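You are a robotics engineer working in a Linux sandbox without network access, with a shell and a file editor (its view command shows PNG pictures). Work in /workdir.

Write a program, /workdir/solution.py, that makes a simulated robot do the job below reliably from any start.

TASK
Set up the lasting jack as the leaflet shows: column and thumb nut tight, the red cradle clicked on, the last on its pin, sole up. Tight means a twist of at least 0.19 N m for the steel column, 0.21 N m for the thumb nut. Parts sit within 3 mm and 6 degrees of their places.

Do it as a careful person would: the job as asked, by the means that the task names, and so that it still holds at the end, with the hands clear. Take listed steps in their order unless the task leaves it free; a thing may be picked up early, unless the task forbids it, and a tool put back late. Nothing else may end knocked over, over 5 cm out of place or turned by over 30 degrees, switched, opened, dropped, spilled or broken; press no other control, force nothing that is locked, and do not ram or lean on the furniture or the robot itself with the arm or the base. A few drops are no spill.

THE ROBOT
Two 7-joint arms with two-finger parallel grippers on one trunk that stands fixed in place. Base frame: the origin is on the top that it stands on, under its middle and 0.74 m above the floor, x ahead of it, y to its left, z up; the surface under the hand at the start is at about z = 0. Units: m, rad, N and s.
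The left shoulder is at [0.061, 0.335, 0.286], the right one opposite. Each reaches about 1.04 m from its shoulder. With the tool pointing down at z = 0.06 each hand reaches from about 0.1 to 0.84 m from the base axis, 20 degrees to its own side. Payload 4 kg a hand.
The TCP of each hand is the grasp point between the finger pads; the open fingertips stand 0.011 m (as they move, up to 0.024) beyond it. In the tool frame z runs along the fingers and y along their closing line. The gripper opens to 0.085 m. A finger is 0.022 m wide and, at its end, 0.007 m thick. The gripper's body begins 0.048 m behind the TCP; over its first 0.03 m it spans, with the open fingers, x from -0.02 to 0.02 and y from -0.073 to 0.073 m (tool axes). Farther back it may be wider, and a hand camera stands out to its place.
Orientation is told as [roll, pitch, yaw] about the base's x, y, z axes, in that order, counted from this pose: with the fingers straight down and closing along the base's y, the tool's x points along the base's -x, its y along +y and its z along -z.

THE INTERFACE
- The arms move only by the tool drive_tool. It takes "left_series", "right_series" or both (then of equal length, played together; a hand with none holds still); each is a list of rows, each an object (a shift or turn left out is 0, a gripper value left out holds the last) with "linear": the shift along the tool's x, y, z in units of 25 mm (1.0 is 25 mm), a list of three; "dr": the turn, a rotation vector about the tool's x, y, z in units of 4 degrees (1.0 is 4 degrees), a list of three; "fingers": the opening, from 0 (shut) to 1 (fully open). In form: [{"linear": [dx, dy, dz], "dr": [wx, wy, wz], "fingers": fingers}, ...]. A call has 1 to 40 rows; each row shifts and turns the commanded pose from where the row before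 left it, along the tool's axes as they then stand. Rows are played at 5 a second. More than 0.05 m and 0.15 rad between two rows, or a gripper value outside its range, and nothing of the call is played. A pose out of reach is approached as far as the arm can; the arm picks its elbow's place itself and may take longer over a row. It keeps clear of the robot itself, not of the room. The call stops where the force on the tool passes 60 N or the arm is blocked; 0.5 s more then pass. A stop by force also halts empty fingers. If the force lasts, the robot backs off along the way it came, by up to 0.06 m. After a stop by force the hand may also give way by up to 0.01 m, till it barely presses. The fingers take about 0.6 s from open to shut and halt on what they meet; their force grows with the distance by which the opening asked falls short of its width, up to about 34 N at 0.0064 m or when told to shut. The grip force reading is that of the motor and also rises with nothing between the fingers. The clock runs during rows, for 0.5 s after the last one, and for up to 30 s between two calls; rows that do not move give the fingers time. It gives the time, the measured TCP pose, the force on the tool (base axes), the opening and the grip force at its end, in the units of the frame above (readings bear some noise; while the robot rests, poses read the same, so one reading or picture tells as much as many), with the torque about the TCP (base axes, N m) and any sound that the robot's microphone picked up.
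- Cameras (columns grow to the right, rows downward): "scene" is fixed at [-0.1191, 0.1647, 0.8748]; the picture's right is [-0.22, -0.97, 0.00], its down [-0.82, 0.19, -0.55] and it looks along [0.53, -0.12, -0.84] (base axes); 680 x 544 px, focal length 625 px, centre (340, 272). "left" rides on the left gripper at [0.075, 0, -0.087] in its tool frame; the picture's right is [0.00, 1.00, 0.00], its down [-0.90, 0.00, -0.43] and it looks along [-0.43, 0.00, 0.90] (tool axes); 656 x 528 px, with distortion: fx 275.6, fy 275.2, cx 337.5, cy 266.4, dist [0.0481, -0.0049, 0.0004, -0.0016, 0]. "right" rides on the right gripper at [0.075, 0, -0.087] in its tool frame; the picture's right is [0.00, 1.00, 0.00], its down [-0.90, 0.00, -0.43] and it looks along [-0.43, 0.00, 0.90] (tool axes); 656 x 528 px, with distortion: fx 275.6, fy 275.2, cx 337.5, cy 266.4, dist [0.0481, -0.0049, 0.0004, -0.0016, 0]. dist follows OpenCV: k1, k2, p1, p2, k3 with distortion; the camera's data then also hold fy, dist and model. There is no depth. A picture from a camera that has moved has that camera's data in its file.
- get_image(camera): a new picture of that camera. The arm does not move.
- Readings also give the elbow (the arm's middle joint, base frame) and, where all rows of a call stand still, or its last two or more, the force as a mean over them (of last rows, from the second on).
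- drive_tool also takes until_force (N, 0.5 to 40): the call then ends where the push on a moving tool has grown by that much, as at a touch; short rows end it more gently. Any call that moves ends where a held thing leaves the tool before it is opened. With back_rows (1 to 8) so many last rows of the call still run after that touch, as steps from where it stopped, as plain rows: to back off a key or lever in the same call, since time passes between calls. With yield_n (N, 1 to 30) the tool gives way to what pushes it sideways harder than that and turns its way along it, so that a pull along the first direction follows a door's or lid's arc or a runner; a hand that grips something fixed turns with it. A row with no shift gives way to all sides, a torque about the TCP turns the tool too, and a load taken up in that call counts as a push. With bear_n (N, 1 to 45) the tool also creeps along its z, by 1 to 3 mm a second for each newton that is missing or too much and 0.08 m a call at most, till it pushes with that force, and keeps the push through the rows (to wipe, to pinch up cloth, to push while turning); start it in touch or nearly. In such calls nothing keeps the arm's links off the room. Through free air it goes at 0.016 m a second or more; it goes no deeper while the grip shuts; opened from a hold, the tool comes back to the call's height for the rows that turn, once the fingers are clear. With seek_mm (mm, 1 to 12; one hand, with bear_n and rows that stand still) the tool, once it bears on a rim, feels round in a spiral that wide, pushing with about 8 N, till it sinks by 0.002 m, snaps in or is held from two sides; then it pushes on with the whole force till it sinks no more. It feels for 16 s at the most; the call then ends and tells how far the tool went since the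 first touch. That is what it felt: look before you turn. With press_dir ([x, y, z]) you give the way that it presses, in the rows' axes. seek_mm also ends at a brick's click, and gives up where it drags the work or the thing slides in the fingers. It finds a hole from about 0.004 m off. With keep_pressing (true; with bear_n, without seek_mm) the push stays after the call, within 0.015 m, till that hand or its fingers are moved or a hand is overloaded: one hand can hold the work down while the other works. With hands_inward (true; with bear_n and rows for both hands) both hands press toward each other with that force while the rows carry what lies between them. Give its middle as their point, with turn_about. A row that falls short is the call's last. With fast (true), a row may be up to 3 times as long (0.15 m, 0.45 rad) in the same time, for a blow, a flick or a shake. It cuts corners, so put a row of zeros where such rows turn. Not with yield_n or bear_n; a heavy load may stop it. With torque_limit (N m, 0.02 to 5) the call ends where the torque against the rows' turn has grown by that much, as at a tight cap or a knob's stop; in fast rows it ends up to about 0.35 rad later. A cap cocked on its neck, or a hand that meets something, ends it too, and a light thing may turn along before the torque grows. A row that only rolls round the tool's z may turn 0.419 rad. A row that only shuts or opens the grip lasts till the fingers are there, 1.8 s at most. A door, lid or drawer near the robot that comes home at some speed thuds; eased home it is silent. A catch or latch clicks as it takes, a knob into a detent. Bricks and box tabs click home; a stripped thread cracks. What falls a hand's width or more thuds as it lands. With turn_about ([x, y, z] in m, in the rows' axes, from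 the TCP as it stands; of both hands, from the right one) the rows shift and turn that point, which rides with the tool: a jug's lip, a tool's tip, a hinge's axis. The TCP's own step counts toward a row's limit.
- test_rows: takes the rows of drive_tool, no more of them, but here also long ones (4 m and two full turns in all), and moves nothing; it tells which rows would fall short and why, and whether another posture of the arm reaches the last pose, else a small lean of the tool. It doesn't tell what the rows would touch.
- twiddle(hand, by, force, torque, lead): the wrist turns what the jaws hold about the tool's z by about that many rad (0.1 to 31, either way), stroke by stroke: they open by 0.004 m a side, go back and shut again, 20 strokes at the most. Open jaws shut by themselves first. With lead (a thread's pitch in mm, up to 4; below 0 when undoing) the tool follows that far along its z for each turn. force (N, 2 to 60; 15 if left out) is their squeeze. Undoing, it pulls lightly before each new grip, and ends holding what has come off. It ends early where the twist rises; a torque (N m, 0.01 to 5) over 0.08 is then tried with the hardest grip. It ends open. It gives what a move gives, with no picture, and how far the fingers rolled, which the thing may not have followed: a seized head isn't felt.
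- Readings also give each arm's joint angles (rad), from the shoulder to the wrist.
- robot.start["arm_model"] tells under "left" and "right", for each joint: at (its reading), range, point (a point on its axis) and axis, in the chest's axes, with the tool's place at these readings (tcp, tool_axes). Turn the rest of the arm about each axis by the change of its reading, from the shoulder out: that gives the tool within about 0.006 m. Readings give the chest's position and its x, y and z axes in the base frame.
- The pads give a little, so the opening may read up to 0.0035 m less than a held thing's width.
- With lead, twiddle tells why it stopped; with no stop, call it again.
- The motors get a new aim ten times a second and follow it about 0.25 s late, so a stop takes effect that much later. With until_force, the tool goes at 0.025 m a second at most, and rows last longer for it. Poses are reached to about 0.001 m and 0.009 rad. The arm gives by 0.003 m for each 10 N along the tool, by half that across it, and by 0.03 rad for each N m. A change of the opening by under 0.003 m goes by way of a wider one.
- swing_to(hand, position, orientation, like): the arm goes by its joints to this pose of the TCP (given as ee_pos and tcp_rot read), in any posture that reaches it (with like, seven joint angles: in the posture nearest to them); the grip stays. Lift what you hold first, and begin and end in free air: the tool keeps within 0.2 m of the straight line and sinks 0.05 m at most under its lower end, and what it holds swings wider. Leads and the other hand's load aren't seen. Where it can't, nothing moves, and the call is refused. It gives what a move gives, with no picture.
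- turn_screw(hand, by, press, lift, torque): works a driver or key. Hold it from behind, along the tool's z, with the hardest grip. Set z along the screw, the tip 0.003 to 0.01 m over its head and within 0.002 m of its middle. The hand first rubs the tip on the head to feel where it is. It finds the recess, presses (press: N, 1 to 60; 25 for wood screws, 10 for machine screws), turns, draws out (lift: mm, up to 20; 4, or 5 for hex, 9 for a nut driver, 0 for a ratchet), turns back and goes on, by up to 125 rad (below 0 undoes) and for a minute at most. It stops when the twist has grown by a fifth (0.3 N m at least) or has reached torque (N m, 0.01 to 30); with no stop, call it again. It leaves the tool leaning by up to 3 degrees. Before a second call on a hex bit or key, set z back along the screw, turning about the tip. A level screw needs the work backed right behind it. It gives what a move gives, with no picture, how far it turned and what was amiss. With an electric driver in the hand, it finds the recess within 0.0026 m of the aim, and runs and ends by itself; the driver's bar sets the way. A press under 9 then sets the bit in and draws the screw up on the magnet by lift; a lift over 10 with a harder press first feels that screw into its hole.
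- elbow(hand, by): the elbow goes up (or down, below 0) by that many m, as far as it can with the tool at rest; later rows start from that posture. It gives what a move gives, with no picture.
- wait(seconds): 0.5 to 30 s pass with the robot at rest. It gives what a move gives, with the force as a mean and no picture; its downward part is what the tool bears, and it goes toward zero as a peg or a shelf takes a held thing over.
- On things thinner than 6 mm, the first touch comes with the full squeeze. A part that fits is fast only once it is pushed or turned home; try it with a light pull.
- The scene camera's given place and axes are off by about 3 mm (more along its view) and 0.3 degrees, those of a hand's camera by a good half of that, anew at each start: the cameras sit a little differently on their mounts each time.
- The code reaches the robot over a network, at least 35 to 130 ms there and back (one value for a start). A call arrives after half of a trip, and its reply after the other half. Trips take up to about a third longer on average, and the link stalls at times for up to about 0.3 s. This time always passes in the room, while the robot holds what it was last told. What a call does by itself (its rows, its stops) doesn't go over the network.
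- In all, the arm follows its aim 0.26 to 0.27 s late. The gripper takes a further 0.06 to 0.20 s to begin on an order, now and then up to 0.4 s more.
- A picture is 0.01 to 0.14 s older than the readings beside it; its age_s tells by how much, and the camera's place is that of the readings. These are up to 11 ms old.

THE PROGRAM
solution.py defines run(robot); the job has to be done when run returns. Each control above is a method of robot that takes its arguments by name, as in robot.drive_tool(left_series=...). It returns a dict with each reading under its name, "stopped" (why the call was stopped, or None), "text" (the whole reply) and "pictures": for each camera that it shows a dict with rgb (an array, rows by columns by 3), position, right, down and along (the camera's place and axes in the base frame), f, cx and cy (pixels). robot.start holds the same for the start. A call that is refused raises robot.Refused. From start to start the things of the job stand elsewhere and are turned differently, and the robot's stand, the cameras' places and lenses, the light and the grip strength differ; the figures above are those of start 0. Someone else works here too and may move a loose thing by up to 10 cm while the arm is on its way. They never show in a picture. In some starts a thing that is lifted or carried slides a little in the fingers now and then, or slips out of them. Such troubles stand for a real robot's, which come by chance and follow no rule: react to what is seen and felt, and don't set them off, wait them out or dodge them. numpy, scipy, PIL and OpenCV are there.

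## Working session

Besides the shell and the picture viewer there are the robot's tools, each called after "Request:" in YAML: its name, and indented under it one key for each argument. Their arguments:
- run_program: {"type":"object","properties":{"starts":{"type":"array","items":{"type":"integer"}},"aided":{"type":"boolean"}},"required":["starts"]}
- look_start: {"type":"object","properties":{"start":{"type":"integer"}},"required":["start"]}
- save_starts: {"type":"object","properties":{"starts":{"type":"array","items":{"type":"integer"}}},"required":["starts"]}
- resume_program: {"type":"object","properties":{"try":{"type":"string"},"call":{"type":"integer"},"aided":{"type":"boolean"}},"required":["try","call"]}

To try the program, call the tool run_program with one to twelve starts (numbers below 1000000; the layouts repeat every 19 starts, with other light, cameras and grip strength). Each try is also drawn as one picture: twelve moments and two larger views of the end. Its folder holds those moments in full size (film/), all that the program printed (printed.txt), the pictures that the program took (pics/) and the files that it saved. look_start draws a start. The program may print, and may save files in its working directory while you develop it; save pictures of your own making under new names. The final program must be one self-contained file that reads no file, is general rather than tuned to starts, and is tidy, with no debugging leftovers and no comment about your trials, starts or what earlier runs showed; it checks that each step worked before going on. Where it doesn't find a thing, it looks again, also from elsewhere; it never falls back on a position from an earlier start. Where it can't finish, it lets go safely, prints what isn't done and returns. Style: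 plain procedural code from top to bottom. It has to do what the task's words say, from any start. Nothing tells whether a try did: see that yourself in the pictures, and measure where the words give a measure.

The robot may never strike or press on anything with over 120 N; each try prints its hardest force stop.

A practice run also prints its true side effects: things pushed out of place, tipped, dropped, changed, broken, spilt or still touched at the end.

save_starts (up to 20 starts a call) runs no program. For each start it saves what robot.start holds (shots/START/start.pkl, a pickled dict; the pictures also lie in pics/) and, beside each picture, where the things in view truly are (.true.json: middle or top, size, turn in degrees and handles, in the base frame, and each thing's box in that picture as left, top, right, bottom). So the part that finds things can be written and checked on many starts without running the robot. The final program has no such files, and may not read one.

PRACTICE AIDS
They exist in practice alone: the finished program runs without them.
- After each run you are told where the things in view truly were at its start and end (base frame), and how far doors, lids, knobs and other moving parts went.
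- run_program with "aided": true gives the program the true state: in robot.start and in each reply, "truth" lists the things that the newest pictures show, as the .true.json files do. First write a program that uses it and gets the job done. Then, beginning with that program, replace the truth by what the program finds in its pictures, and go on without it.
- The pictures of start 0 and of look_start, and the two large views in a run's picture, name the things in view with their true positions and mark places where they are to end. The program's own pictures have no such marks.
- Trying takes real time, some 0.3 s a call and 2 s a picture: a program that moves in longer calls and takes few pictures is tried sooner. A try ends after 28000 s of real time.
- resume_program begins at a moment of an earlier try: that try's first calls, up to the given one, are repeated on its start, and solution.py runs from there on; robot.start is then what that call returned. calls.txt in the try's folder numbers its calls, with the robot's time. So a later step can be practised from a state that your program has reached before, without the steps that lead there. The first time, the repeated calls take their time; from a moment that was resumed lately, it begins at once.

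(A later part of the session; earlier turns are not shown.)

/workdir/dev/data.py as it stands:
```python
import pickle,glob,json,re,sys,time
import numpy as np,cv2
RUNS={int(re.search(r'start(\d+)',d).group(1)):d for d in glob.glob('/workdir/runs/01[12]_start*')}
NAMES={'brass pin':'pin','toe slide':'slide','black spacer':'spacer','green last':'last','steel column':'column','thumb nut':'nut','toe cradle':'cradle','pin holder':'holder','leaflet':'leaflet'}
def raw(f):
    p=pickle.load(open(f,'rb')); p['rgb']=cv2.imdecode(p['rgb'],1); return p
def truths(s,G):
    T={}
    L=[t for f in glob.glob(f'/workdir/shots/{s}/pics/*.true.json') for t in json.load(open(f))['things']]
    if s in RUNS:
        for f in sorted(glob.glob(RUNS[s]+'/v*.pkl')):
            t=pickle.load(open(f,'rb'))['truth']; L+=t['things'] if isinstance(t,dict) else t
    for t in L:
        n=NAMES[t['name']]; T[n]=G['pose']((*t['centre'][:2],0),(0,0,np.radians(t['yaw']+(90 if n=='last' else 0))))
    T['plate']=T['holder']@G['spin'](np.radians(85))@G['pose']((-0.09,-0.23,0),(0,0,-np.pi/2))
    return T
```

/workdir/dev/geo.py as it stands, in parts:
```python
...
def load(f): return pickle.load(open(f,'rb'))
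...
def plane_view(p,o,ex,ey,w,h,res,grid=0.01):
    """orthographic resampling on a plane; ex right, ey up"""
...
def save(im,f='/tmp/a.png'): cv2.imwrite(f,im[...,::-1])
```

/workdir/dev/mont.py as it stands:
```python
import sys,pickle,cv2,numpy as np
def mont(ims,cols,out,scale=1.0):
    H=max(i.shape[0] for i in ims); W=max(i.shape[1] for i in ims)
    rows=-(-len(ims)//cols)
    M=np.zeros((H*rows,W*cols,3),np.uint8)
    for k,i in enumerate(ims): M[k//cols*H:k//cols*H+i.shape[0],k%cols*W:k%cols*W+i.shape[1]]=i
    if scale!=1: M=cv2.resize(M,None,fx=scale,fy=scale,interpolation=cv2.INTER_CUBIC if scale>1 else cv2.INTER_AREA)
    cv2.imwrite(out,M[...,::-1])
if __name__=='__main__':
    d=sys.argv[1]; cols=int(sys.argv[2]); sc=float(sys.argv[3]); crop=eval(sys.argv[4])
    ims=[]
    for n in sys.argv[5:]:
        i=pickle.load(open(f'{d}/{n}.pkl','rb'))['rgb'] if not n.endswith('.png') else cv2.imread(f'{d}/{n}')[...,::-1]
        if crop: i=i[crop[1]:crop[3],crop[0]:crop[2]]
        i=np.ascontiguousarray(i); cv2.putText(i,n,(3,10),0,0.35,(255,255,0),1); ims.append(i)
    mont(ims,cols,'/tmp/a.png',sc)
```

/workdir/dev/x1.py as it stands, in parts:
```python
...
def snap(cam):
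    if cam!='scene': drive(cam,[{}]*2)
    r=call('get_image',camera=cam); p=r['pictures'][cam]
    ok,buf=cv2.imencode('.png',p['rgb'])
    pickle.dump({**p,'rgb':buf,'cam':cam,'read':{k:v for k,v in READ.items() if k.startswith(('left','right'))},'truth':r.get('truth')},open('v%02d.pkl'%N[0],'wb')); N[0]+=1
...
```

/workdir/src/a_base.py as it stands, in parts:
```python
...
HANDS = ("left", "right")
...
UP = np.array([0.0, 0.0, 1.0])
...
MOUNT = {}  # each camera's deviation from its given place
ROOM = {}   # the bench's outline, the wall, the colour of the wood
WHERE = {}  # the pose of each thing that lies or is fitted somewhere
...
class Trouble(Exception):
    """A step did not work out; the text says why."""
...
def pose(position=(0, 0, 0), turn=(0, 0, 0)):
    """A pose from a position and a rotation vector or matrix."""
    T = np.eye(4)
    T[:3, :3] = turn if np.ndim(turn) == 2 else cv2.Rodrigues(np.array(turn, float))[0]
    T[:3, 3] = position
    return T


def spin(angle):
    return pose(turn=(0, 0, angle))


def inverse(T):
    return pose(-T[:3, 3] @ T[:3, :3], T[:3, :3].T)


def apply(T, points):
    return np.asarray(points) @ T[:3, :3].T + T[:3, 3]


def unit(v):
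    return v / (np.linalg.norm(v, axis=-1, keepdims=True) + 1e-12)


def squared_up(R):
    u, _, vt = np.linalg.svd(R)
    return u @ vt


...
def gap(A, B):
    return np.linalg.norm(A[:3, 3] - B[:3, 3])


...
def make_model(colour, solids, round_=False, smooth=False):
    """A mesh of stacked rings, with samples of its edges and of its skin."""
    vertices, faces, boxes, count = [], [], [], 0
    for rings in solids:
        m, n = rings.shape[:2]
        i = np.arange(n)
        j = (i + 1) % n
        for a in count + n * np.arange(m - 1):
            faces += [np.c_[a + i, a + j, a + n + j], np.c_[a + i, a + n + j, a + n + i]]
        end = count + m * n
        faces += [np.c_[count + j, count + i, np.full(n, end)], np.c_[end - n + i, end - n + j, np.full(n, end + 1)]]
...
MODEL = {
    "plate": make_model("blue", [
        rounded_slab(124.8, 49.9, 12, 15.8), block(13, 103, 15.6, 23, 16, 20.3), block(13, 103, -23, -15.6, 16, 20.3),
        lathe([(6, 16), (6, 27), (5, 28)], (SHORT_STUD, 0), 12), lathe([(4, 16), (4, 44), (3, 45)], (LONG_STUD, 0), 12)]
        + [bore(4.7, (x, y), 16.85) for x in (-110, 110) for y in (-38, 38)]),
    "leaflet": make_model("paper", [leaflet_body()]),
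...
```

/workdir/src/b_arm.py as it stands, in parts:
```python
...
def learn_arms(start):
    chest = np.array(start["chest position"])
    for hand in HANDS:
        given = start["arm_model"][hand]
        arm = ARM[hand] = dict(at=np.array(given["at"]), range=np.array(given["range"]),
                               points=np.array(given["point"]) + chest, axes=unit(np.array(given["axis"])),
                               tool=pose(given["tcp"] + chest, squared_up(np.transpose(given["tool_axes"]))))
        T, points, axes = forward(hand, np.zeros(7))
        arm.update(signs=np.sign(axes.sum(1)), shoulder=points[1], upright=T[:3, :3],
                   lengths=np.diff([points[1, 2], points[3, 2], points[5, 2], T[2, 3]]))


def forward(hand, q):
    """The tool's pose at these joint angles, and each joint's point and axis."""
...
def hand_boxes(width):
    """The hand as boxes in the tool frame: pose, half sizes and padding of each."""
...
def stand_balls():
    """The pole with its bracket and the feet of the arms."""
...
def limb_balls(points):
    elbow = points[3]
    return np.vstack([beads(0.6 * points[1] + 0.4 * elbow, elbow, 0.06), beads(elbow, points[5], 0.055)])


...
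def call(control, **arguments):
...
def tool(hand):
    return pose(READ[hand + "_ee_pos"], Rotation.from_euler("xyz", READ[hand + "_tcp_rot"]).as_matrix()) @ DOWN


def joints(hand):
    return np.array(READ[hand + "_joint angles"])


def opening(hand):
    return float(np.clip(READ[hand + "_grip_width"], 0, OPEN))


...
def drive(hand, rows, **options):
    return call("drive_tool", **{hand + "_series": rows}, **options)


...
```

View /tmp/a.png

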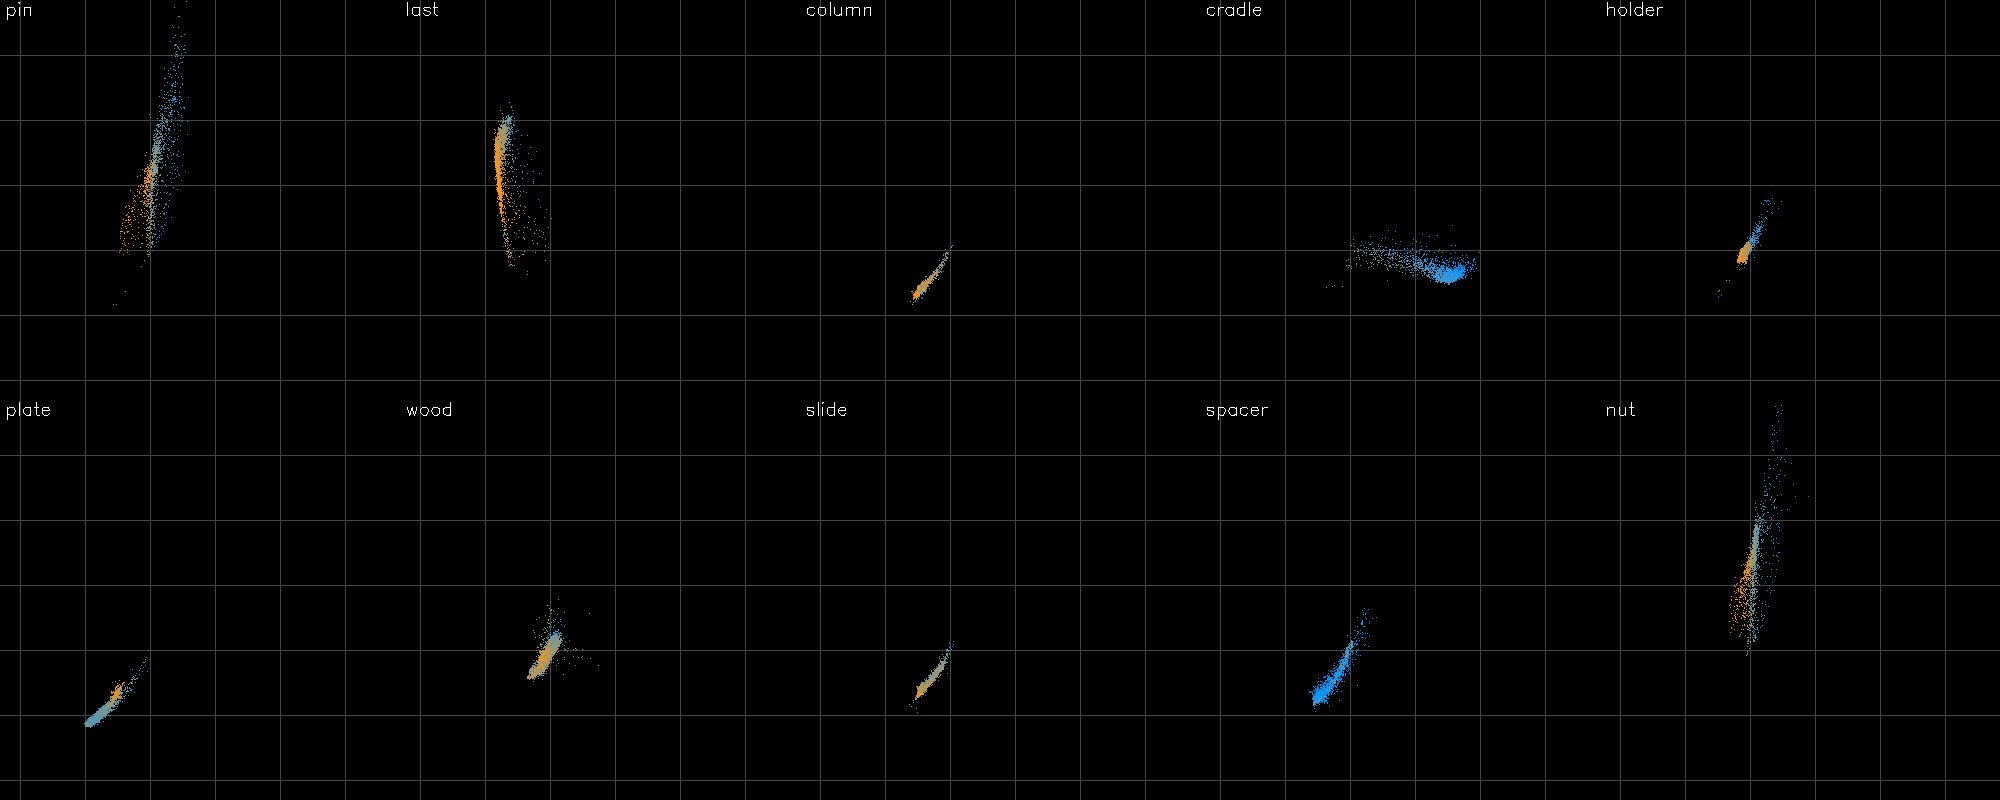

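```bash
cd /workdir/src; cat > c_see.py <<'E'


# ---------------------------------------------------------------- pictures

CAMERA_AT = np.array([0.075, 0.0, -0.087])
CAMERA_AXES = pose(turn=(0, -np.arctan2(0.4305, 0.9026), 0)) @ spin(np.pi / 2)


def take_picture(camera):
    """A picture with its camera's data, with the parts of it that the robot hides marked."""
    if camera in HANDS:
        drive(camera, [{}] * 2)
    given = call("get_image", camera=camera)["pictures"][camera]
    axes = squared_up(np.column_stack([given["right"], given["down"], given["along"]]))
    place = pose(given["position"], axes)
    if camera in HANDS:
        place[:3, 3] = tool(camera)[:3, 3] + axes @ CAMERA_AXES[:3, :3].T @ CAMERA_AT
    rgb = cv2.GaussianBlur(given["rgb"].astype(np.float32), (0, 0), 0.7) + 4
    picture = dict(camera=camera, place=place, rgb=rgb, maps={}, bend=np.array(given.get("dist", np.zeros(5))),
                   focal=np.array([given["f"], given.get("fy", given["f"])]),
                   middle=np.array([given["cx"], given["cy"]]))

    red, green, blue = cv2.split(np.log(rgb[::4, ::4]))
    woody = (np.abs(red - green - 0.3) < 0.16) & (np.abs(green - blue - 0.36) < 0.2) & (green > 3.7)
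    if woody.mean() > 0.15 or (camera, "wood") not in ROOM:
        ROOM[camera, "wood"] = np.median(rgb[::4, ::4][woody], 0) if woody.any() else np.array([125, 96, 70])
    picture["wood"] = ROOM[camera, "wood"]

    hidden = picture["hidden"] = np.zeros(rgb.shape[:2], np.uint8)
    balls = [stand_balls()] + [limb_balls(forward(hand, joints(hand))[1]) for hand in HANDS]
    balls = np.vstack(balls)
    local = apply(inverse(place), balls[:, :3])
    for point, radius in zip(local, balls[:, 3]):
        if point[2] > 0.3 * np.linalg.norm(point):
            cover(picture, point + 0.85 * radius * GLOBE)
    for hand in HANDS:
        for box, half, padding in hand_boxes(opening(hand)):
            cover(picture, apply(inverse(place) @ tool(hand) @ box, LATTICE * (np.array(half) + 0.7 * padding)))
    return picture


LATTICE = np.reshape(np.meshgrid(*[np.linspace(-1, 1, 7)] * 3), (3, -1)).T
GLOBE = unit(LATTICE[np.abs(LATTICE).max(1) == 1][::3])


def cover(picture, local):
    """Marks as hidden what lies within the outline of these points (in the camera's frame)."""
    local = local[(local[:, 2] > 0.4 * np.linalg.norm(local, axis=1)) & (local[:, 2] > 0.012)]
    if len(local) > 2:
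        cv2.fillConvexPoly(picture["hidden"], cv2.convexHull(pixels(picture, local).round().astype(np.int32)), 1)


def camera_pose(picture):
    return picture["place"] @ MOUNT.get(picture["camera"], np.eye(4))


def pixels(picture, local):
    """Where points of the camera's frame appear."""
    depth = np.maximum(local[..., 2], 0.3 * np.linalg.norm(local, axis=-1))
    x, y = local[..., 0] / depth, local[..., 1] / depth
    k1, k2, p1, p2, k3 = picture["bend"]
    r2 = x * x + y * y
    grow = 1 + r2 * (k1 + r2 * (k2 + r2 * k3))
    bent = [x * grow + 2 * p1 * x * y + p2 * (r2 + 2 * x * x), y * grow + p1 * (r2 + 2 * y * y) + 2 * p2 * x * y]
    return np.stack(bent, -1) * picture["focal"] + picture["middle"]


def seen_at(picture, pixel, height):
    """The point at this height that a pixel shows, or None."""
    flat = cv2.undistortPoints(np.reshape((pixel - picture["middle"]) / picture["focal"], (1, 1, 2)),
                               np.eye(3), picture["bend"]).ravel()
    C = camera_pose(picture)
    ray = C[:3, :3] @ np.r_[flat, 1]
    return C[:3, 3] + ray * (height - C[2, 3]) / ray[2] if ray[2] < -0.2 else None


def sample(image, at, outside=0.0):
    flat = np.reshape(at, (-1, at.shape[-2], 2)).astype(np.float32)
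    if not flat.size:
        return np.zeros(at.shape[:-1] + image.shape[2:], np.float32)
    values = cv2.remap(image, flat, None, cv2.INTER_LINEAR, borderValue=outside)
    return values.reshape(at.shape[:-1] + image.shape[2:])


def shown(picture, at):
    return sample(picture["hidden"], at, outside=1) == 0


def ramp(value, low, high):
    return np.clip((value - low) / (high - low), 0, 1)


def colour_map(picture, colour):
    """How much each pixel looks like a material, judged against the bench's wood."""
    if colour not in picture["maps"]:
        red, light, blue = cv2.split(np.log(picture["rgb"] / picture["wood"]).astype(np.float32))
        redder, yellower = red - light, light - blue
        colder = -redder - yellower
        picture["maps"][colour] = {
            "wood": lambda: ramp(np.abs(redder), 0.2, 0.1) * ramp(np.abs(yellower), 0.3, 0.15),
            "pine": lambda: ramp(light - cv2.blur(light, (15, 15)), -0.15, -0.4) * ramp(np.abs(redder), 0.3, 0.2),
            "green": lambda: ramp(redder, -0.15, -0.3) * ramp(yellower, -0.05, 0.2),
            "red": lambda: ramp(redder, 0.2, 0.5) * ramp(yellower, 0.3, 0.1),
            "brass": lambda: ramp(yellower - 0.8 * redder, 0.12, 0.35) * ramp(redder, -0.27, -0.17),
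            "blue": lambda: ramp(colder, 0.65, 0.85),
            "steel": lambda: ramp(colder, 0.22, 0.42) * ramp(colder, 0.85, 0.7) * ramp(light, -0.8, -0.5),
            "black": lambda: ramp(light, -0.45, -0.85) * ramp(colder, 0.0, 0.25) * ramp(colder, 0.9, 0.75),
        }[colour]()
    return picture["maps"][colour]


# ---------------------------------------------------------------- matching a model to pictures

def unhidden(model, points, eye, front):
    """Which points the model's own faces leave in sight of the eye."""
    corners = model["corners"][front]
    u_side, v_side, to_eye = corners[:, 1] - corners[:, 0], corners[:, 2] - corners[:, 0], eye - corners[:, 0]
    rays = points - eye
    det = rays @ np.cross(v_side, u_side).T + 1e-30
    lever = np.cross(to_eye, u_side)
    u, v = rays @ np.cross(v_side, to_eye).T / det, rays @ lever.T / det
    along = (v_side * lever).sum(1) / det
    limit = 1 - 0.0007 / np.linalg.norm(rays, axis=1)
    return ~((u >= 0) & (v >= 0) & (u + v <= 1) & (along > 0) & (along < limit[:, None])).any(1)


def outline(model, picture, placed):
    """The edge samples in sight when the model stands at `placed` in the camera's frame.

    Gives their numbers, pixels and normals in the picture, and which faces are turned to the camera.
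    """
    eye = inverse(placed)[:3, 3]
    front = (model["normals"] * (eye - model["corners"][:, 0])).sum(1) > 0
    one, two = front[model["pair"].T]
    index = np.flatnonzero((one != two) | (one & model["crease"]))
    index = index[unhidden(model, model["edge"][index], eye, front)]
    at = pixels(picture, apply(placed, model["edge"][index]))
    along = unit(pixels(picture, apply(placed, model["edge"][index] + 1e-4 * model["tangent"][index])) - at)
    return index, at, np.c_[-along[:, 1], along[:, 0]], front


def edge_offsets(picture, at, normals, reach):
    """How far along its normal each point is from the likeliest edge, and how clear that edge is."""
    steps = np.arange(-reach - 1, reach + 1.01, 0.5)
    profile = sample(picture["rgb"], at[:, None] + normals[:, None] * steps[:, None]) / picture["wood"][1]
    slope = np.linalg.norm(profile[:, 2:] - profile[:, :-2], axis=2)
    steps = steps[2:-2]
    peak = (slope[:, 1:-1] >= slope[:, :-2]) & (slope[:, 1:-1] >= slope[:, 2:])
    best = np.argmax(np.sqrt(slope[:, 1:-1]) * peak * np.exp(-(steps / reach) ** 2), 1)
    row = np.arange(len(at))
    before, top, after = slope[row, best], slope[row, best + 1], slope[row, best + 2]
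    nudge = np.clip(0.5 * (before - after) / np.minimum(before - 2 * top + after, -1e-9), -0.5, 0.5)
    return steps[best] + 0.5 * nudge, ramp(top * peak[row, best], 0.03, 0.11)


def fit_edges(name, pictures, placed, spread, reaches):
    """The values x that lay the model's edges on those of the pictures.

    placed(x, picture) is the model's pose in the camera's frame; x is expected within `spread` of zero.
    """
    model, spread = MODEL[name], np.array(spread, float)
    x = np.zeros(len(spread))
    for reach in reaches:
        slopes, misses, weights = [], [], []
        for picture in pictures:
            index, at, normals, _ = outline(model, picture, placed(x, picture))
            keep = shown(picture, at + 2 * normals) & shown(picture, at - 2 * normals)
            if keep.sum() < 5:
                continue
            points, at, normals = model["edge"][index[keep]], at[keep], normals[keep]
            offsets, clear = edge_offsets(picture, at, normals, reach)
            moved = [pixels(picture, apply(placed(x + step, picture), points)) for step in 1e-5 * np.eye(len(x))]
            slopes.append(((np.array(moved) - at) * normals).sum(2).T / 1e-5)
            misses.append(offsets)
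            weights.append(clear * (0.2 if picture["camera"] == "scene" else 1))
        if not slopes:
            break
        J, miss, weight = np.vstack(slopes), np.concatenate(misses), np.concatenate(weights)
        step = np.zeros(len(x))
        for scale in (1.0, 0.5, 0.3, 0.3):
            w = weight / (1 + ((miss - J @ step) / (scale * reach)) ** 2) / reach
            step = np.linalg.solve(J.T * w @ J + np.diag(spread ** -2.0), J.T * w @ miss - x / spread ** 2)
        x = x + step
    return x


ON_BENCH = (0.02, 0.02, 1e-5, 1e-5, 1e-5, 0.2)
LOOSE = (0.01, 0.01, 0.004, 0.08, 0.08, 0.1)


def refine(name, T, pictures, spread=ON_BENCH, reaches=(5, 3, 2, 1.5), axes=np.eye(3)):
    """The pose near T that fits the pictures best; `spread` is its freedom along and about the axes."""
    pivot = pose(apply(T, MODEL[name]["centre"]), axes)

    def moved(x):
        return pivot @ pose(x[:3], x[3:]) @ inverse(pivot) @ T

    return moved(fit_edges(name, pictures, lambda x, p: inverse(camera_pose(p)) @ moved(x), spread, reaches))


def probes(name, T, picture):
    """Pixels that should have the part's colour, pixels beside them that should not, and its edges."""
    model = MODEL[name]
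    placed = inverse(camera_pose(picture)) @ T
    index, at, normals, front = outline(model, picture, placed)
    # Upright steel faces mirror the bench, so only those turned upward show the steel's colour.
    painted = front & ((model["normals"] @ T[2, :3] > 0.4) | (model["colour"] != "steel"))
    skin = model["skin"][painted[model["on_face"]]][:150]
    skin = skin[unhidden(model, skin, inverse(placed)[:3, 3], front)]
    one, two = painted[model["pair"][index].T]
    beside = (at + normals * np.where(one, 2.5, -2.5)[:, None])[one != two]
    return pixels(picture, apply(placed, skin)), beside, at, normals


def colour_match(name, picture, inside, beside):
    """How well the colours agree with the probes; these may be stacked for many shifts."""
    image = colour_map(picture, MODEL[name]["colour"])
    means = []
    for at, doubt in ((inside, 0.0), (beside, 0.5)):
        free = shown(picture, at)
        means.append(((sample(image, at) * free).sum(-1) + 3 * doubt) / (free.sum(-1) + 3))
    return means[0] * (1 - means[1])


def agreement(name, T, pictures):
    """How well the pictures bear out this pose, from 0 to 1."""
    total, weight = 0.0, 1e-9
    for picture in pictures:
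        inside, beside, at, normals = probes(name, T, picture)
        free = shown(picture, at)
        if free.sum() < max(10, 0.25 * len(at)):
            continue
        offsets, clear = edge_offsets(picture, at[free], normals[free], 2.5)
        edges = np.mean(clear * ramp(np.abs(offsets), 1.8, 0.7))
        colours = edges if name == "holder" else colour_match(name, picture, inside, beside)
        share = free.mean() ** 2 / gap(camera_pose(picture), T) ** 2
        total, weight = total + share * np.sqrt(edges * colours), weight + share
    return total / weight


def best_views(point, pictures, count):
    """The pictures that show the place from nearest."""
    ring = point + 0.015 * GLOBE[::6]
    rated = [(shown(p, pixels(p, apply(inverse(camera_pose(p)), ring))).mean()
              / np.linalg.norm(camera_pose(p)[:3, 3] - point), i) for i, p in enumerate(pictures)]
    return [pictures[i] for worth, i in sorted(rated, reverse=True)[:count] if worth > 0.5]


def resting_poses(name):
    """The ways in which the part can lie on a flat top, the one it was set out in first."""
    model = MODEL[name]
    facets = ConvexHull(model["vertices"]).equations
    heights = -(facets[:, :3] @ model["centre"] + facets[:, 3])
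    feet = model["centre"] + facets[:, :3] * heights[:, None]
    stable = (feet @ facets[:, :3].T + facets[:, 3]).max(1) < 2e-5
    poses, taken = [np.eye(4)], [-UP]
    for facet in facets[stable][np.argsort(heights[stable])]:
        n = facet[:3]
        if all(abs(n[2] - m[2]) > 0.1 if model["round"] else n @ m < 0.95 for m in taken):
            taken.append(n)
            axis = np.cross(n, -UP) if n[2] < 0.999 else np.array([1.0, 0, 0])
            poses.append(pose((0, 0, -facet[3]), unit(axis) * np.arccos(np.clip(-n[2], -1, 1))))
    return poses


def on_bench(point, border=0.0):
    if "bench" not in ROOM:
        return True
    local = apply(inverse(WHERE["plate"]), point)[..., :2]
    return np.all((local > ROOM["bench"][0] + border) & (local < ROOM["bench"][1] - border), axis=-1)


def blobs(name, picture):
    """The middles of the patches that have the part's colour and about its size."""
    model = MODEL[name]
    mask = (colour_map(picture, model["colour"]) > 0.5) & (picture["hidden"] == 0)
    count, _, stats, middles = cv2.connectedComponentsWithStats(mask.astype(np.uint8))
    for area, middle in zip(stats[1:, 4], middles[1:]):
        point = seen_at(picture, middle, 0.015) if area > 8 else None
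        if point is not None and on_bench(point, -0.03):
            size = np.sqrt(area) * np.linalg.norm(point - camera_pose(picture)[:3, 3]) / picture["focal"][0]
            if 0.12 * model["size"] < size < 1.5 * model["size"]:
                yield middle


def guesses(name, picture, middle, rests):
    """Rough poses in which the part would make this patch, with their worth."""
    model, found = MODEL[name], []
    for rest in rests:
        plain = model["round"] and abs(rest[2, 2]) > 0.99
        for yaw in [0] if plain else np.arange(0, 2 * np.pi, np.pi / 12):
            T = spin(yaw) @ rest
            up = model["normals"][model["on_face"]] @ T[2, :3] > (0.4 if model["colour"] == "steel" else -0.3)
            heart = apply(T, model["skin"][up].mean(0))
            point = seen_at(picture, middle, heart[2])
            T = pose(point - heart) @ T
            inside, beside, at, normals = probes(name, T, picture)
            if name == "holder":
                worth, shift = agreement(name, T, [picture]), np.zeros(2)
            else:
                shifts = LATTICE[LATTICE[:, 2] == 0, :2] * max(3, 0.15 * np.ptp(at, axis=0).max())
                worths = colour_match(name, picture, inside + shifts[:, None], beside + shifts[:, None])
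                worth, shift = worths.max(), shifts[worths.argmax()]
            moved = seen_at(picture, middle + shift, heart[2])
            if moved is not None:
                found.append((worth, pose(moved - point) @ T))
    return found


def find(name, pictures, rests=(np.eye(4),), spread=ON_BENCH):
    """Searches the pictures for a part; gives its likeliest pose and how well that agrees."""
    rough, tried = [], []
    for picture in pictures:
        for middle in blobs(name, picture):
            point = seen_at(picture, middle, 0.015)
            if sum(np.linalg.norm(point - earlier) < 0.03 for earlier in tried) < 2:
                tried.append(point)
                rough += sorted(guesses(name, picture, middle, rests), key=lambda g: -g[0])[:2 + 2 * len(rests)]
    rated = []
    for worth, T in rough:
        centre = apply(T, MODEL[name]["centre"])
        views = best_views(centre, pictures, 3)
        if worth > 0.15 and views and not taken(name, centre):
            if name != "holder":
                worth = np.mean([colour_match(name, p, *probes(name, T, p)[:2]) for p in views])
            rated.append((worth, T, views))
    best = (None, 0.0)
    for _, T, views in sorted(rated, key=lambda r: -r[0])[:8 + 2 * len(rests)]:
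        T = refine(name, T, views, spread, (7, 5, 3, 2))
        worth = agreement(name, T, best_views(apply(T, MODEL[name]["centre"]), pictures, 4))
        if worth > best[1]:
            best = (T, worth)
    return best


def taken(name, point):
    """Whether another part is known to fill this place."""
    return any(np.linalg.norm(apply(T, MODEL[other]["centre"]) - point) < 0.022
               for other, T in WHERE.items() if other not in (name, "plate"))


# ---------------------------------------------------------------- the bench

def hide_leaflet(picture):
    corners = MODEL["leaflet"]["cloud"] * (1.02, 1.04, 1.02)
    cover(picture, apply(inverse(camera_pose(picture)) @ WHERE["leaflet"], corners))


def map_bench(pictures):
    """Finds the bench's edges, the leaflet on it and the wall behind that, from where wood is seen."""
    cell, plate = 0.005, WHERE["plate"]
    ticks = np.arange(-1, 1.001, cell)
    grid = apply(plate, np.stack(np.meshgrid(ticks, ticks, [0.0]), -1)[:, :, 0])
    wood = np.zeros(grid.shape[:2], np.float32)
    for picture in pictures:
        at = pixels(picture, apply(inverse(camera_pose(picture)), grid))
        wood = np.maximum(wood, sample(colour_map(picture, "wood"), at) * shown(picture, at))
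    solid = cv2.morphologyEx((wood > 0.9).astype(np.uint8), cv2.MORPH_OPEN, np.ones((7, 7)))
    _, labels, stats, _ = cv2.connectedComponentsWithStats(solid)
    top = labels == 1 + np.argmax(stats[1:, 4])
    spans = [ticks[top.sum(axis) * cell > 0.2] for axis in (0, 1)]
    ROOM["bench"] = np.array([[span[0] for span in spans], [span[-1] for span in spans]])

    x, y = np.meshgrid(*[np.arange(-55, 56) * cell] * 2)
    best = (-np.inf, None)
    for yaw in np.radians(np.arange(-60, 61, 3)):
        across, deep = np.abs(x * np.cos(yaw) + y * np.sin(yaw)), y * np.cos(yaw) - x * np.sin(yaw)
        foot = (across < 0.21) & (deep > -0.096) & (deep < -0.03)
        front = (across < 0.21) & (deep < -0.096) & (deep > -0.13)
        sides = (across > 0.21) & (across < 0.245) & (deep > -0.096) & (deep < -0.03)
        fit = cv2.filter2D(wood, -1, (front / front.sum() + sides / sides.sum()) / 2 - foot / foot.sum())
        row, column = np.unravel_index(fit.argmax(), fit.shape)
        if fit.max() > best[0]:
            best = (fit.max(), plate @ pose((ticks[column], ticks[row], 0), (0, 0, yaw)))
    if best[0] < 0.55:
        raise Trouble("the leaflet was not found")
    WHERE["leaflet"] = refine("leaflet", best[1], pictures, (0.01, 0.01, 1e-5, 1e-5, 1e-5, 0.04))
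    for picture in pictures:
        hide_leaflet(picture)
    wall = -plate[:3, 1]
    ROOM["planes"] = np.array([np.r_[UP, 0], np.r_[wall, ROOM["bench"][1, 1] - wall @ plate[:3, 3]]])
E
cd /workdir; cat >> dev/data.py <<'E'
class Replay:
    class Refused(Exception): pass
    def drive_tool(s,**k): return {'stopped':None}
    def get_image(s,camera): return {**s.p['read'],'pictures':{camera:s.p}}
def source(files='a_base b_arm c_see'):
    return ''.join(open(f'/workdir/src/{f}.py').read() for f in files.split())
def pic(G,f):
    r=G['LINK']['robot']=Replay(); r.p=raw(f); p=G['take_picture'](r.p['cam']); p['raw']=r.p['rgb']; p['truth']=r.p.get('truth'); p['file']=f; return p
def begin(G,d):
    for k in ('READ','MOUNT','ROOM','WHERE','HELD'): G[k].clear()
    st=pickle.load(open(d+'/start.pkl','rb')); G['READ'].update(st); G['learn_arms'](st); G['ROOM']['planes']=np.array([[0,0,1.,0]])
def overlay(G,p,things,crop=None,zoom=1,mask=True):
    im=p['raw'].copy()
    if mask: im[p['hidden']>0]=(im[p['hidden']>0]*0.6+(0,0,70)).astype(np.uint8)
    A=[G['outline'](G['MODEL'][n],p,G['inverse'](G['camera_pose'](p))@T)[1] for n,T in things]
    lo=np.zeros(2,int)
    if crop:
        u=A[0]; c=np.clip((u.min(0)+u.max(0))/2,0,(656,528)); h=max(np.ptp(u,axis=0).max()/2+15,30); h=min(h,260); lo=np.maximum(c-h,0).astype(int); hi=(lo+2*h).astype(int); zoom=crop/(2*h)
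        im=im[lo[1]:hi[1],lo[0]:hi[0]]
    if zoom!=1: im=cv2.resize(im,None,fx=zoom,fy=zoom,interpolation=cv2.INTER_CUBIC)
    for k,u in enumerate(A):
        for q in (u-lo+0.5)*zoom-0.5: cv2.circle(im,tuple(int(round(v)) for v in np.clip(q,-1e4,1e4)),0 if zoom<2 else 1,(255,0,255) if k==0 or not crop else (0,255,255),-1)
    return im
def err(G,T,U):
    d=(T[:3,3]-U[:3,3])*1000; return '%5.1f %5.1f %5.1f %6.1f'%(*d,np.degrees(G['turn_between'](U,T)[2]))
E
cat > /tmp/t3.py <<'E'
import sys; sys.path.insert(0,'/workdir/dev')
from data import *
from mont import mont
exec(source()); G=globals()
np.set_printoptions(precision=2,suppress=True,linewidth=200)
for s in map(int,sys.argv[1:]):
    begin(G,RUNS[s]); T=truths(s,G); t0=time.time()
    P=[pic(G,f) for f in sorted(glob.glob(RUNS[s]+'/v*.pkl'))]; print('start',s,round(time.time()-t0,1))
    for n in ['plate','leaflet','last','cradle','slide','column','nut','pin','spacer','holder']:
        t0=time.time()
        if n=='leaflet': map_bench(P); U,w=WHERE[n],0; print(ROOM['bench'].ravel(),end='')
        else: U,w=find(n,P)
        if U is None: print(n,'none'); continue
        WHERE[n]=U; print('  %-8s'%n,err(G,U,T[n]),'w %.2f'%w,'t %.1f'%(time.time()-t0))
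mont([overlay(G,p,WHERE.items()) for p in P],3,'/tmp/a.png')
E
python3 /tmp/t3.py 14 0
```

```text
start 14 0.5
  plate      0.3   1.3  -0.0   -0.1 w 0.50 t 5.0
[-0.65 -0.36  0.65  0.5 ]  leaflet   -0.1  -0.4  -0.0    0.0 w 0.00 t 1.5
  last       0.7   0.5   0.0    1.2 w 0.67 t 1.8
  cradle     1.3   1.9  -0.0   -0.6 w 0.79 t 0.8
  slide      0.9   2.6  -0.0    0.2 w 0.64 t 6.6
  column    -0.4   0.6   0.0   59.7 w 0.73 t 1.7
  nut        0.5   1.4  -0.0 -141.6 w 0.71 t 0.9
  pin        0.2   0.7   0.0   -9.3 w 0.69 t 0.4
  spacer     0.2   0.5   0.0  167.9 w 0.54 t 1.2
  holder     0.1   0.9   0.0   89.7 w 0.81 t 12.7
start 0 0.6
  plate    -37.2   2.0  -0.0    0.2 w 0.34 t 6.6
[-0.69 -0.35  0.62  0.49]  leaflet   -5.8   0.4   0.0   -0.1 w 0.00 t 0.9
  last      -1.6   0.2  -0.0   -0.9 w 0.78 t 0.9
  cradle    -1.6   0.9  -0.0    0.5 w 0.85 t 0.7
  slide     -1.3   1.1  -0.0    0.1 w 0.71 t 6.2
  column   -483.4 314.0  -0.0  -72.4 w 0.54 t 1.0
  nut       -1.6   0.5  -0.0  -37.2 w 0.70 t 0.4
  pin       -1.9   1.1  -0.0   67.5 w 0.68 t 0.3
  spacer    -1.3   0.6   0.0   67.0 w 0.54 t 0.8
  holder    -2.3   1.0  -0.0 -178.7 w 0.68 t 8.2
```

View /tmp/a.png

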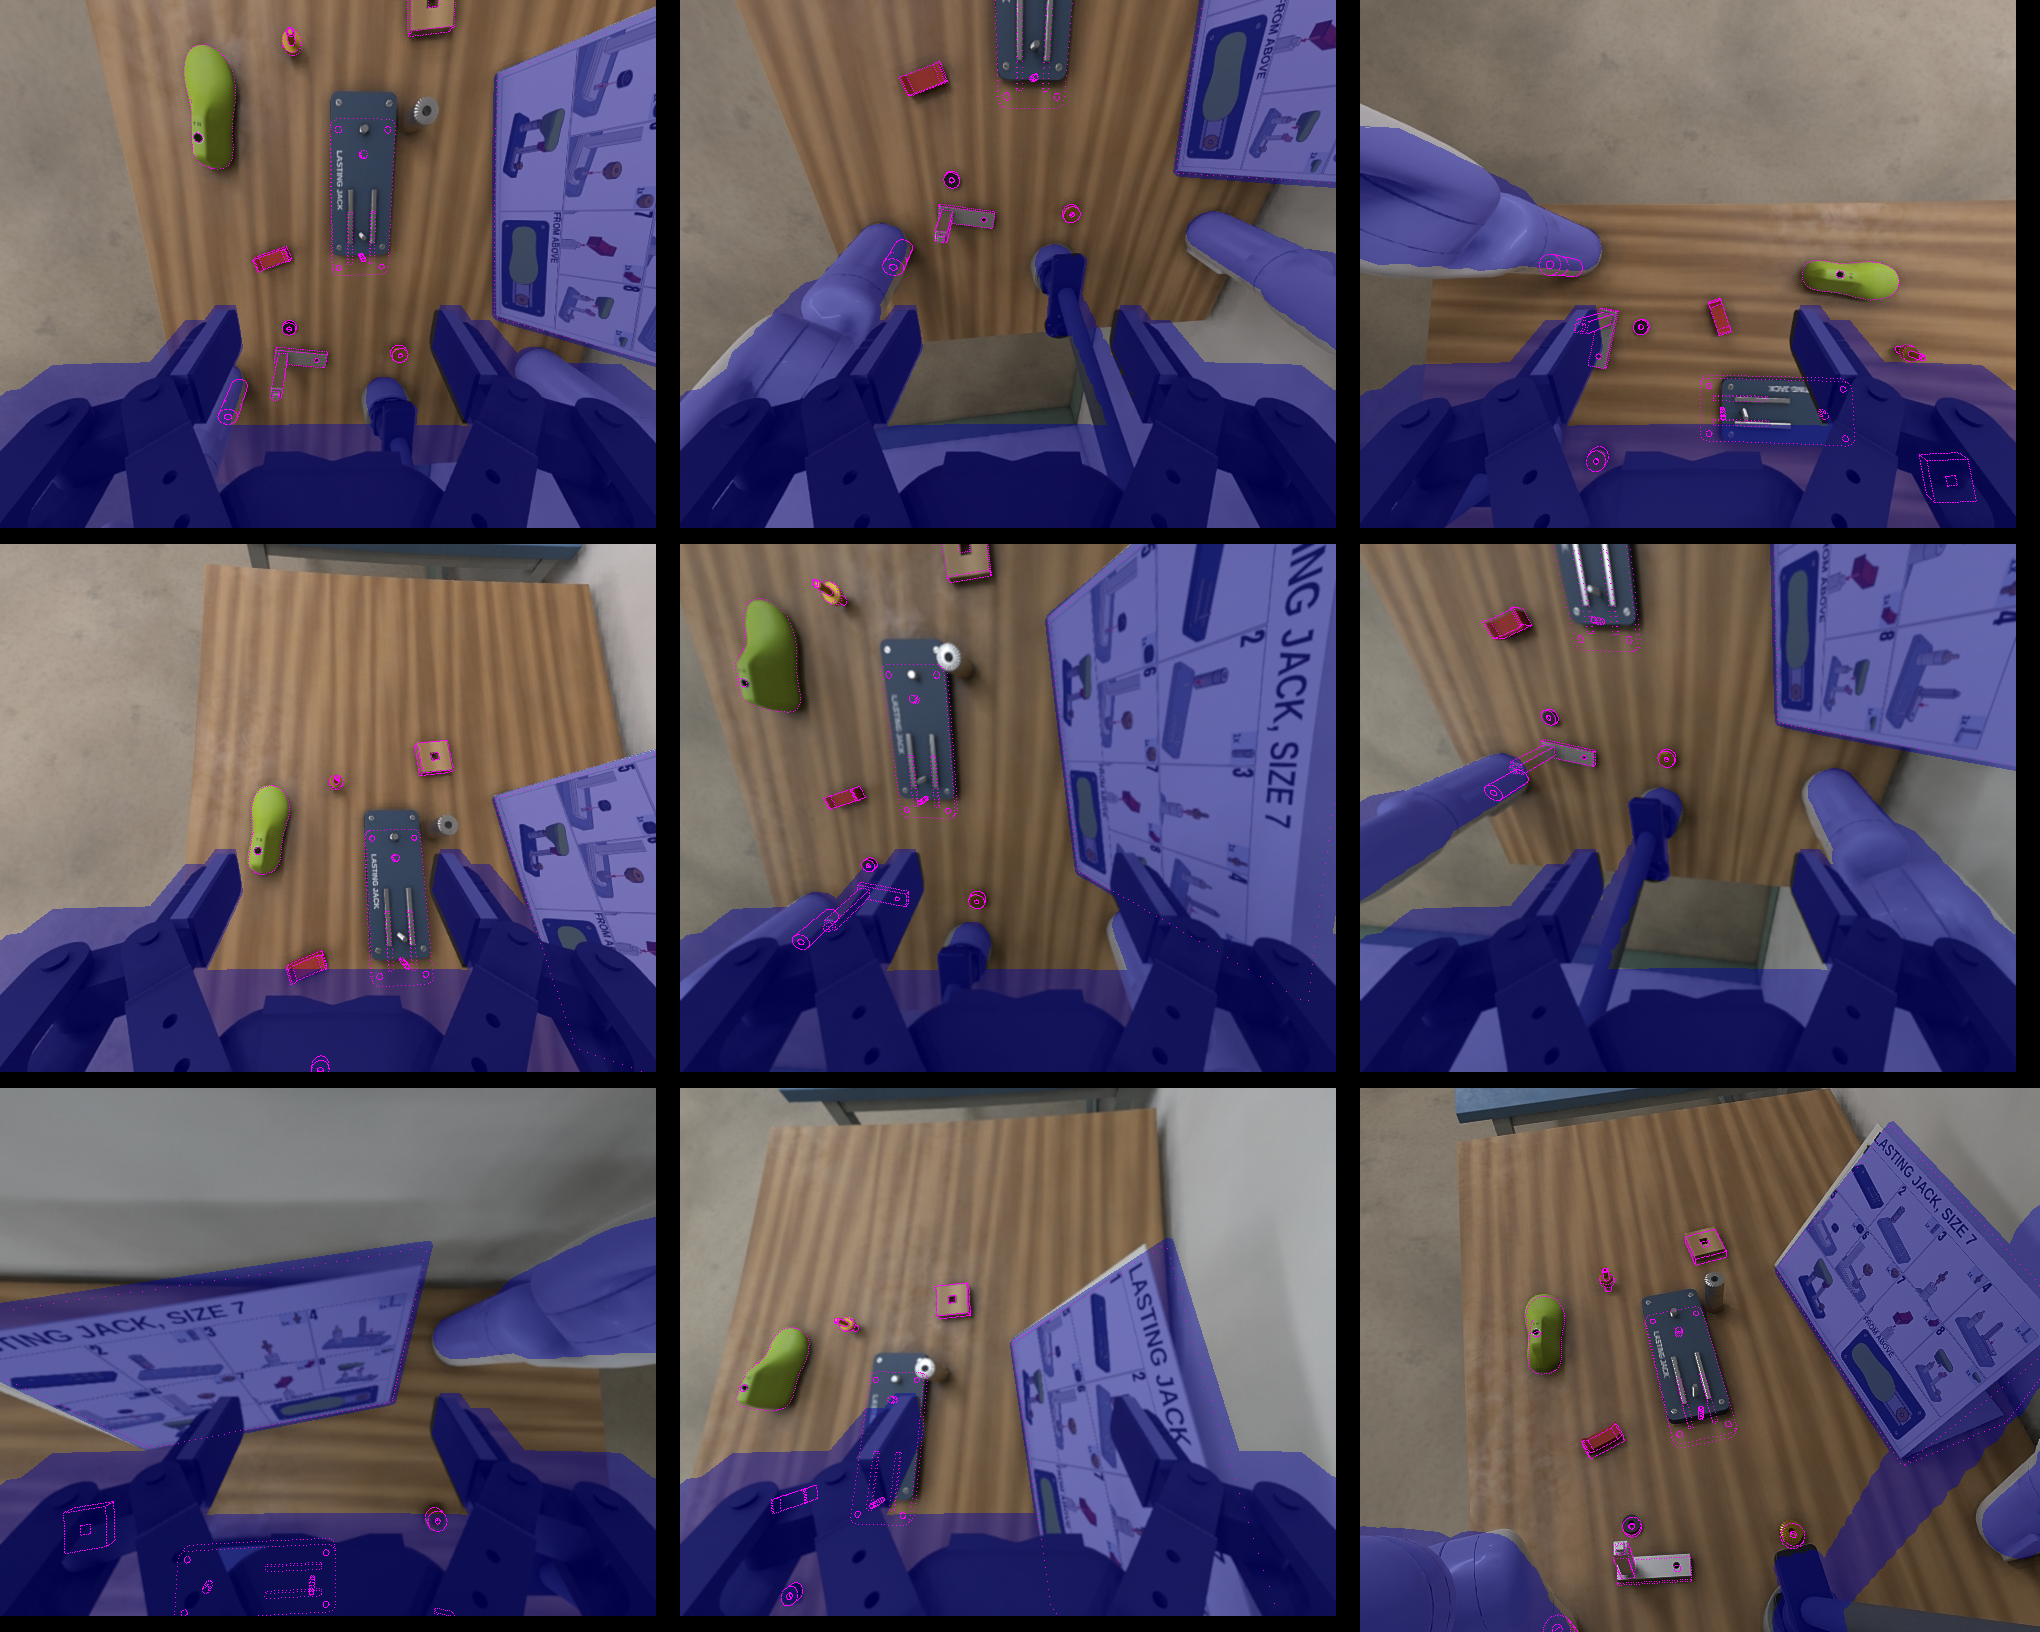

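```bash
cd /workdir; cat > /tmp/t4.py <<'E'
import sys; sys.path.insert(0,'/workdir/dev')
from data import *
from mont import mont
import geo
ims=[]
for s in (1,10,9,14,4,2):
    p=raw(RUNS[s]+'/v08.pkl'); print(s,np.round(p['position'],2))
    ims.append(geo.plane_view(p,[0,0,0],[1,0,0],[0,0,1],(-0.35,0.15),(-0.02,0.95),0.0015,grid=0.05))
ims2=[]
for s,v in ((14,1),(14,5),(0,1),(0,5),(14,8),(10,8)):
    p=raw(RUNS[s]+'/v%02d.pkl'%v)
    ims2.append(geo.plane_view(p,[0,0,0.1],[1,0,0],[0,1,0],(-0.14,0.11),(-0.1,0.1),0.00075,grid=0.02))
a=np.hstack(ims); b=np.hstack(ims2); W=min(a.shape[1],b.shape[1]); geo.save(np.vstack([a[:,:W],b[:,:W]]))
E
python3 /tmp/t4.py
```

```text
1 [-0.4  -1.22  1.03]
10 [-0.61 -1.    1.1 ]
9 [-0.27 -0.2   0.94]
14 [-0.26  0.52  0.71]
4 [-0.36 -0.48  0.73]
2 [-0.11 -0.51  0.81]
```

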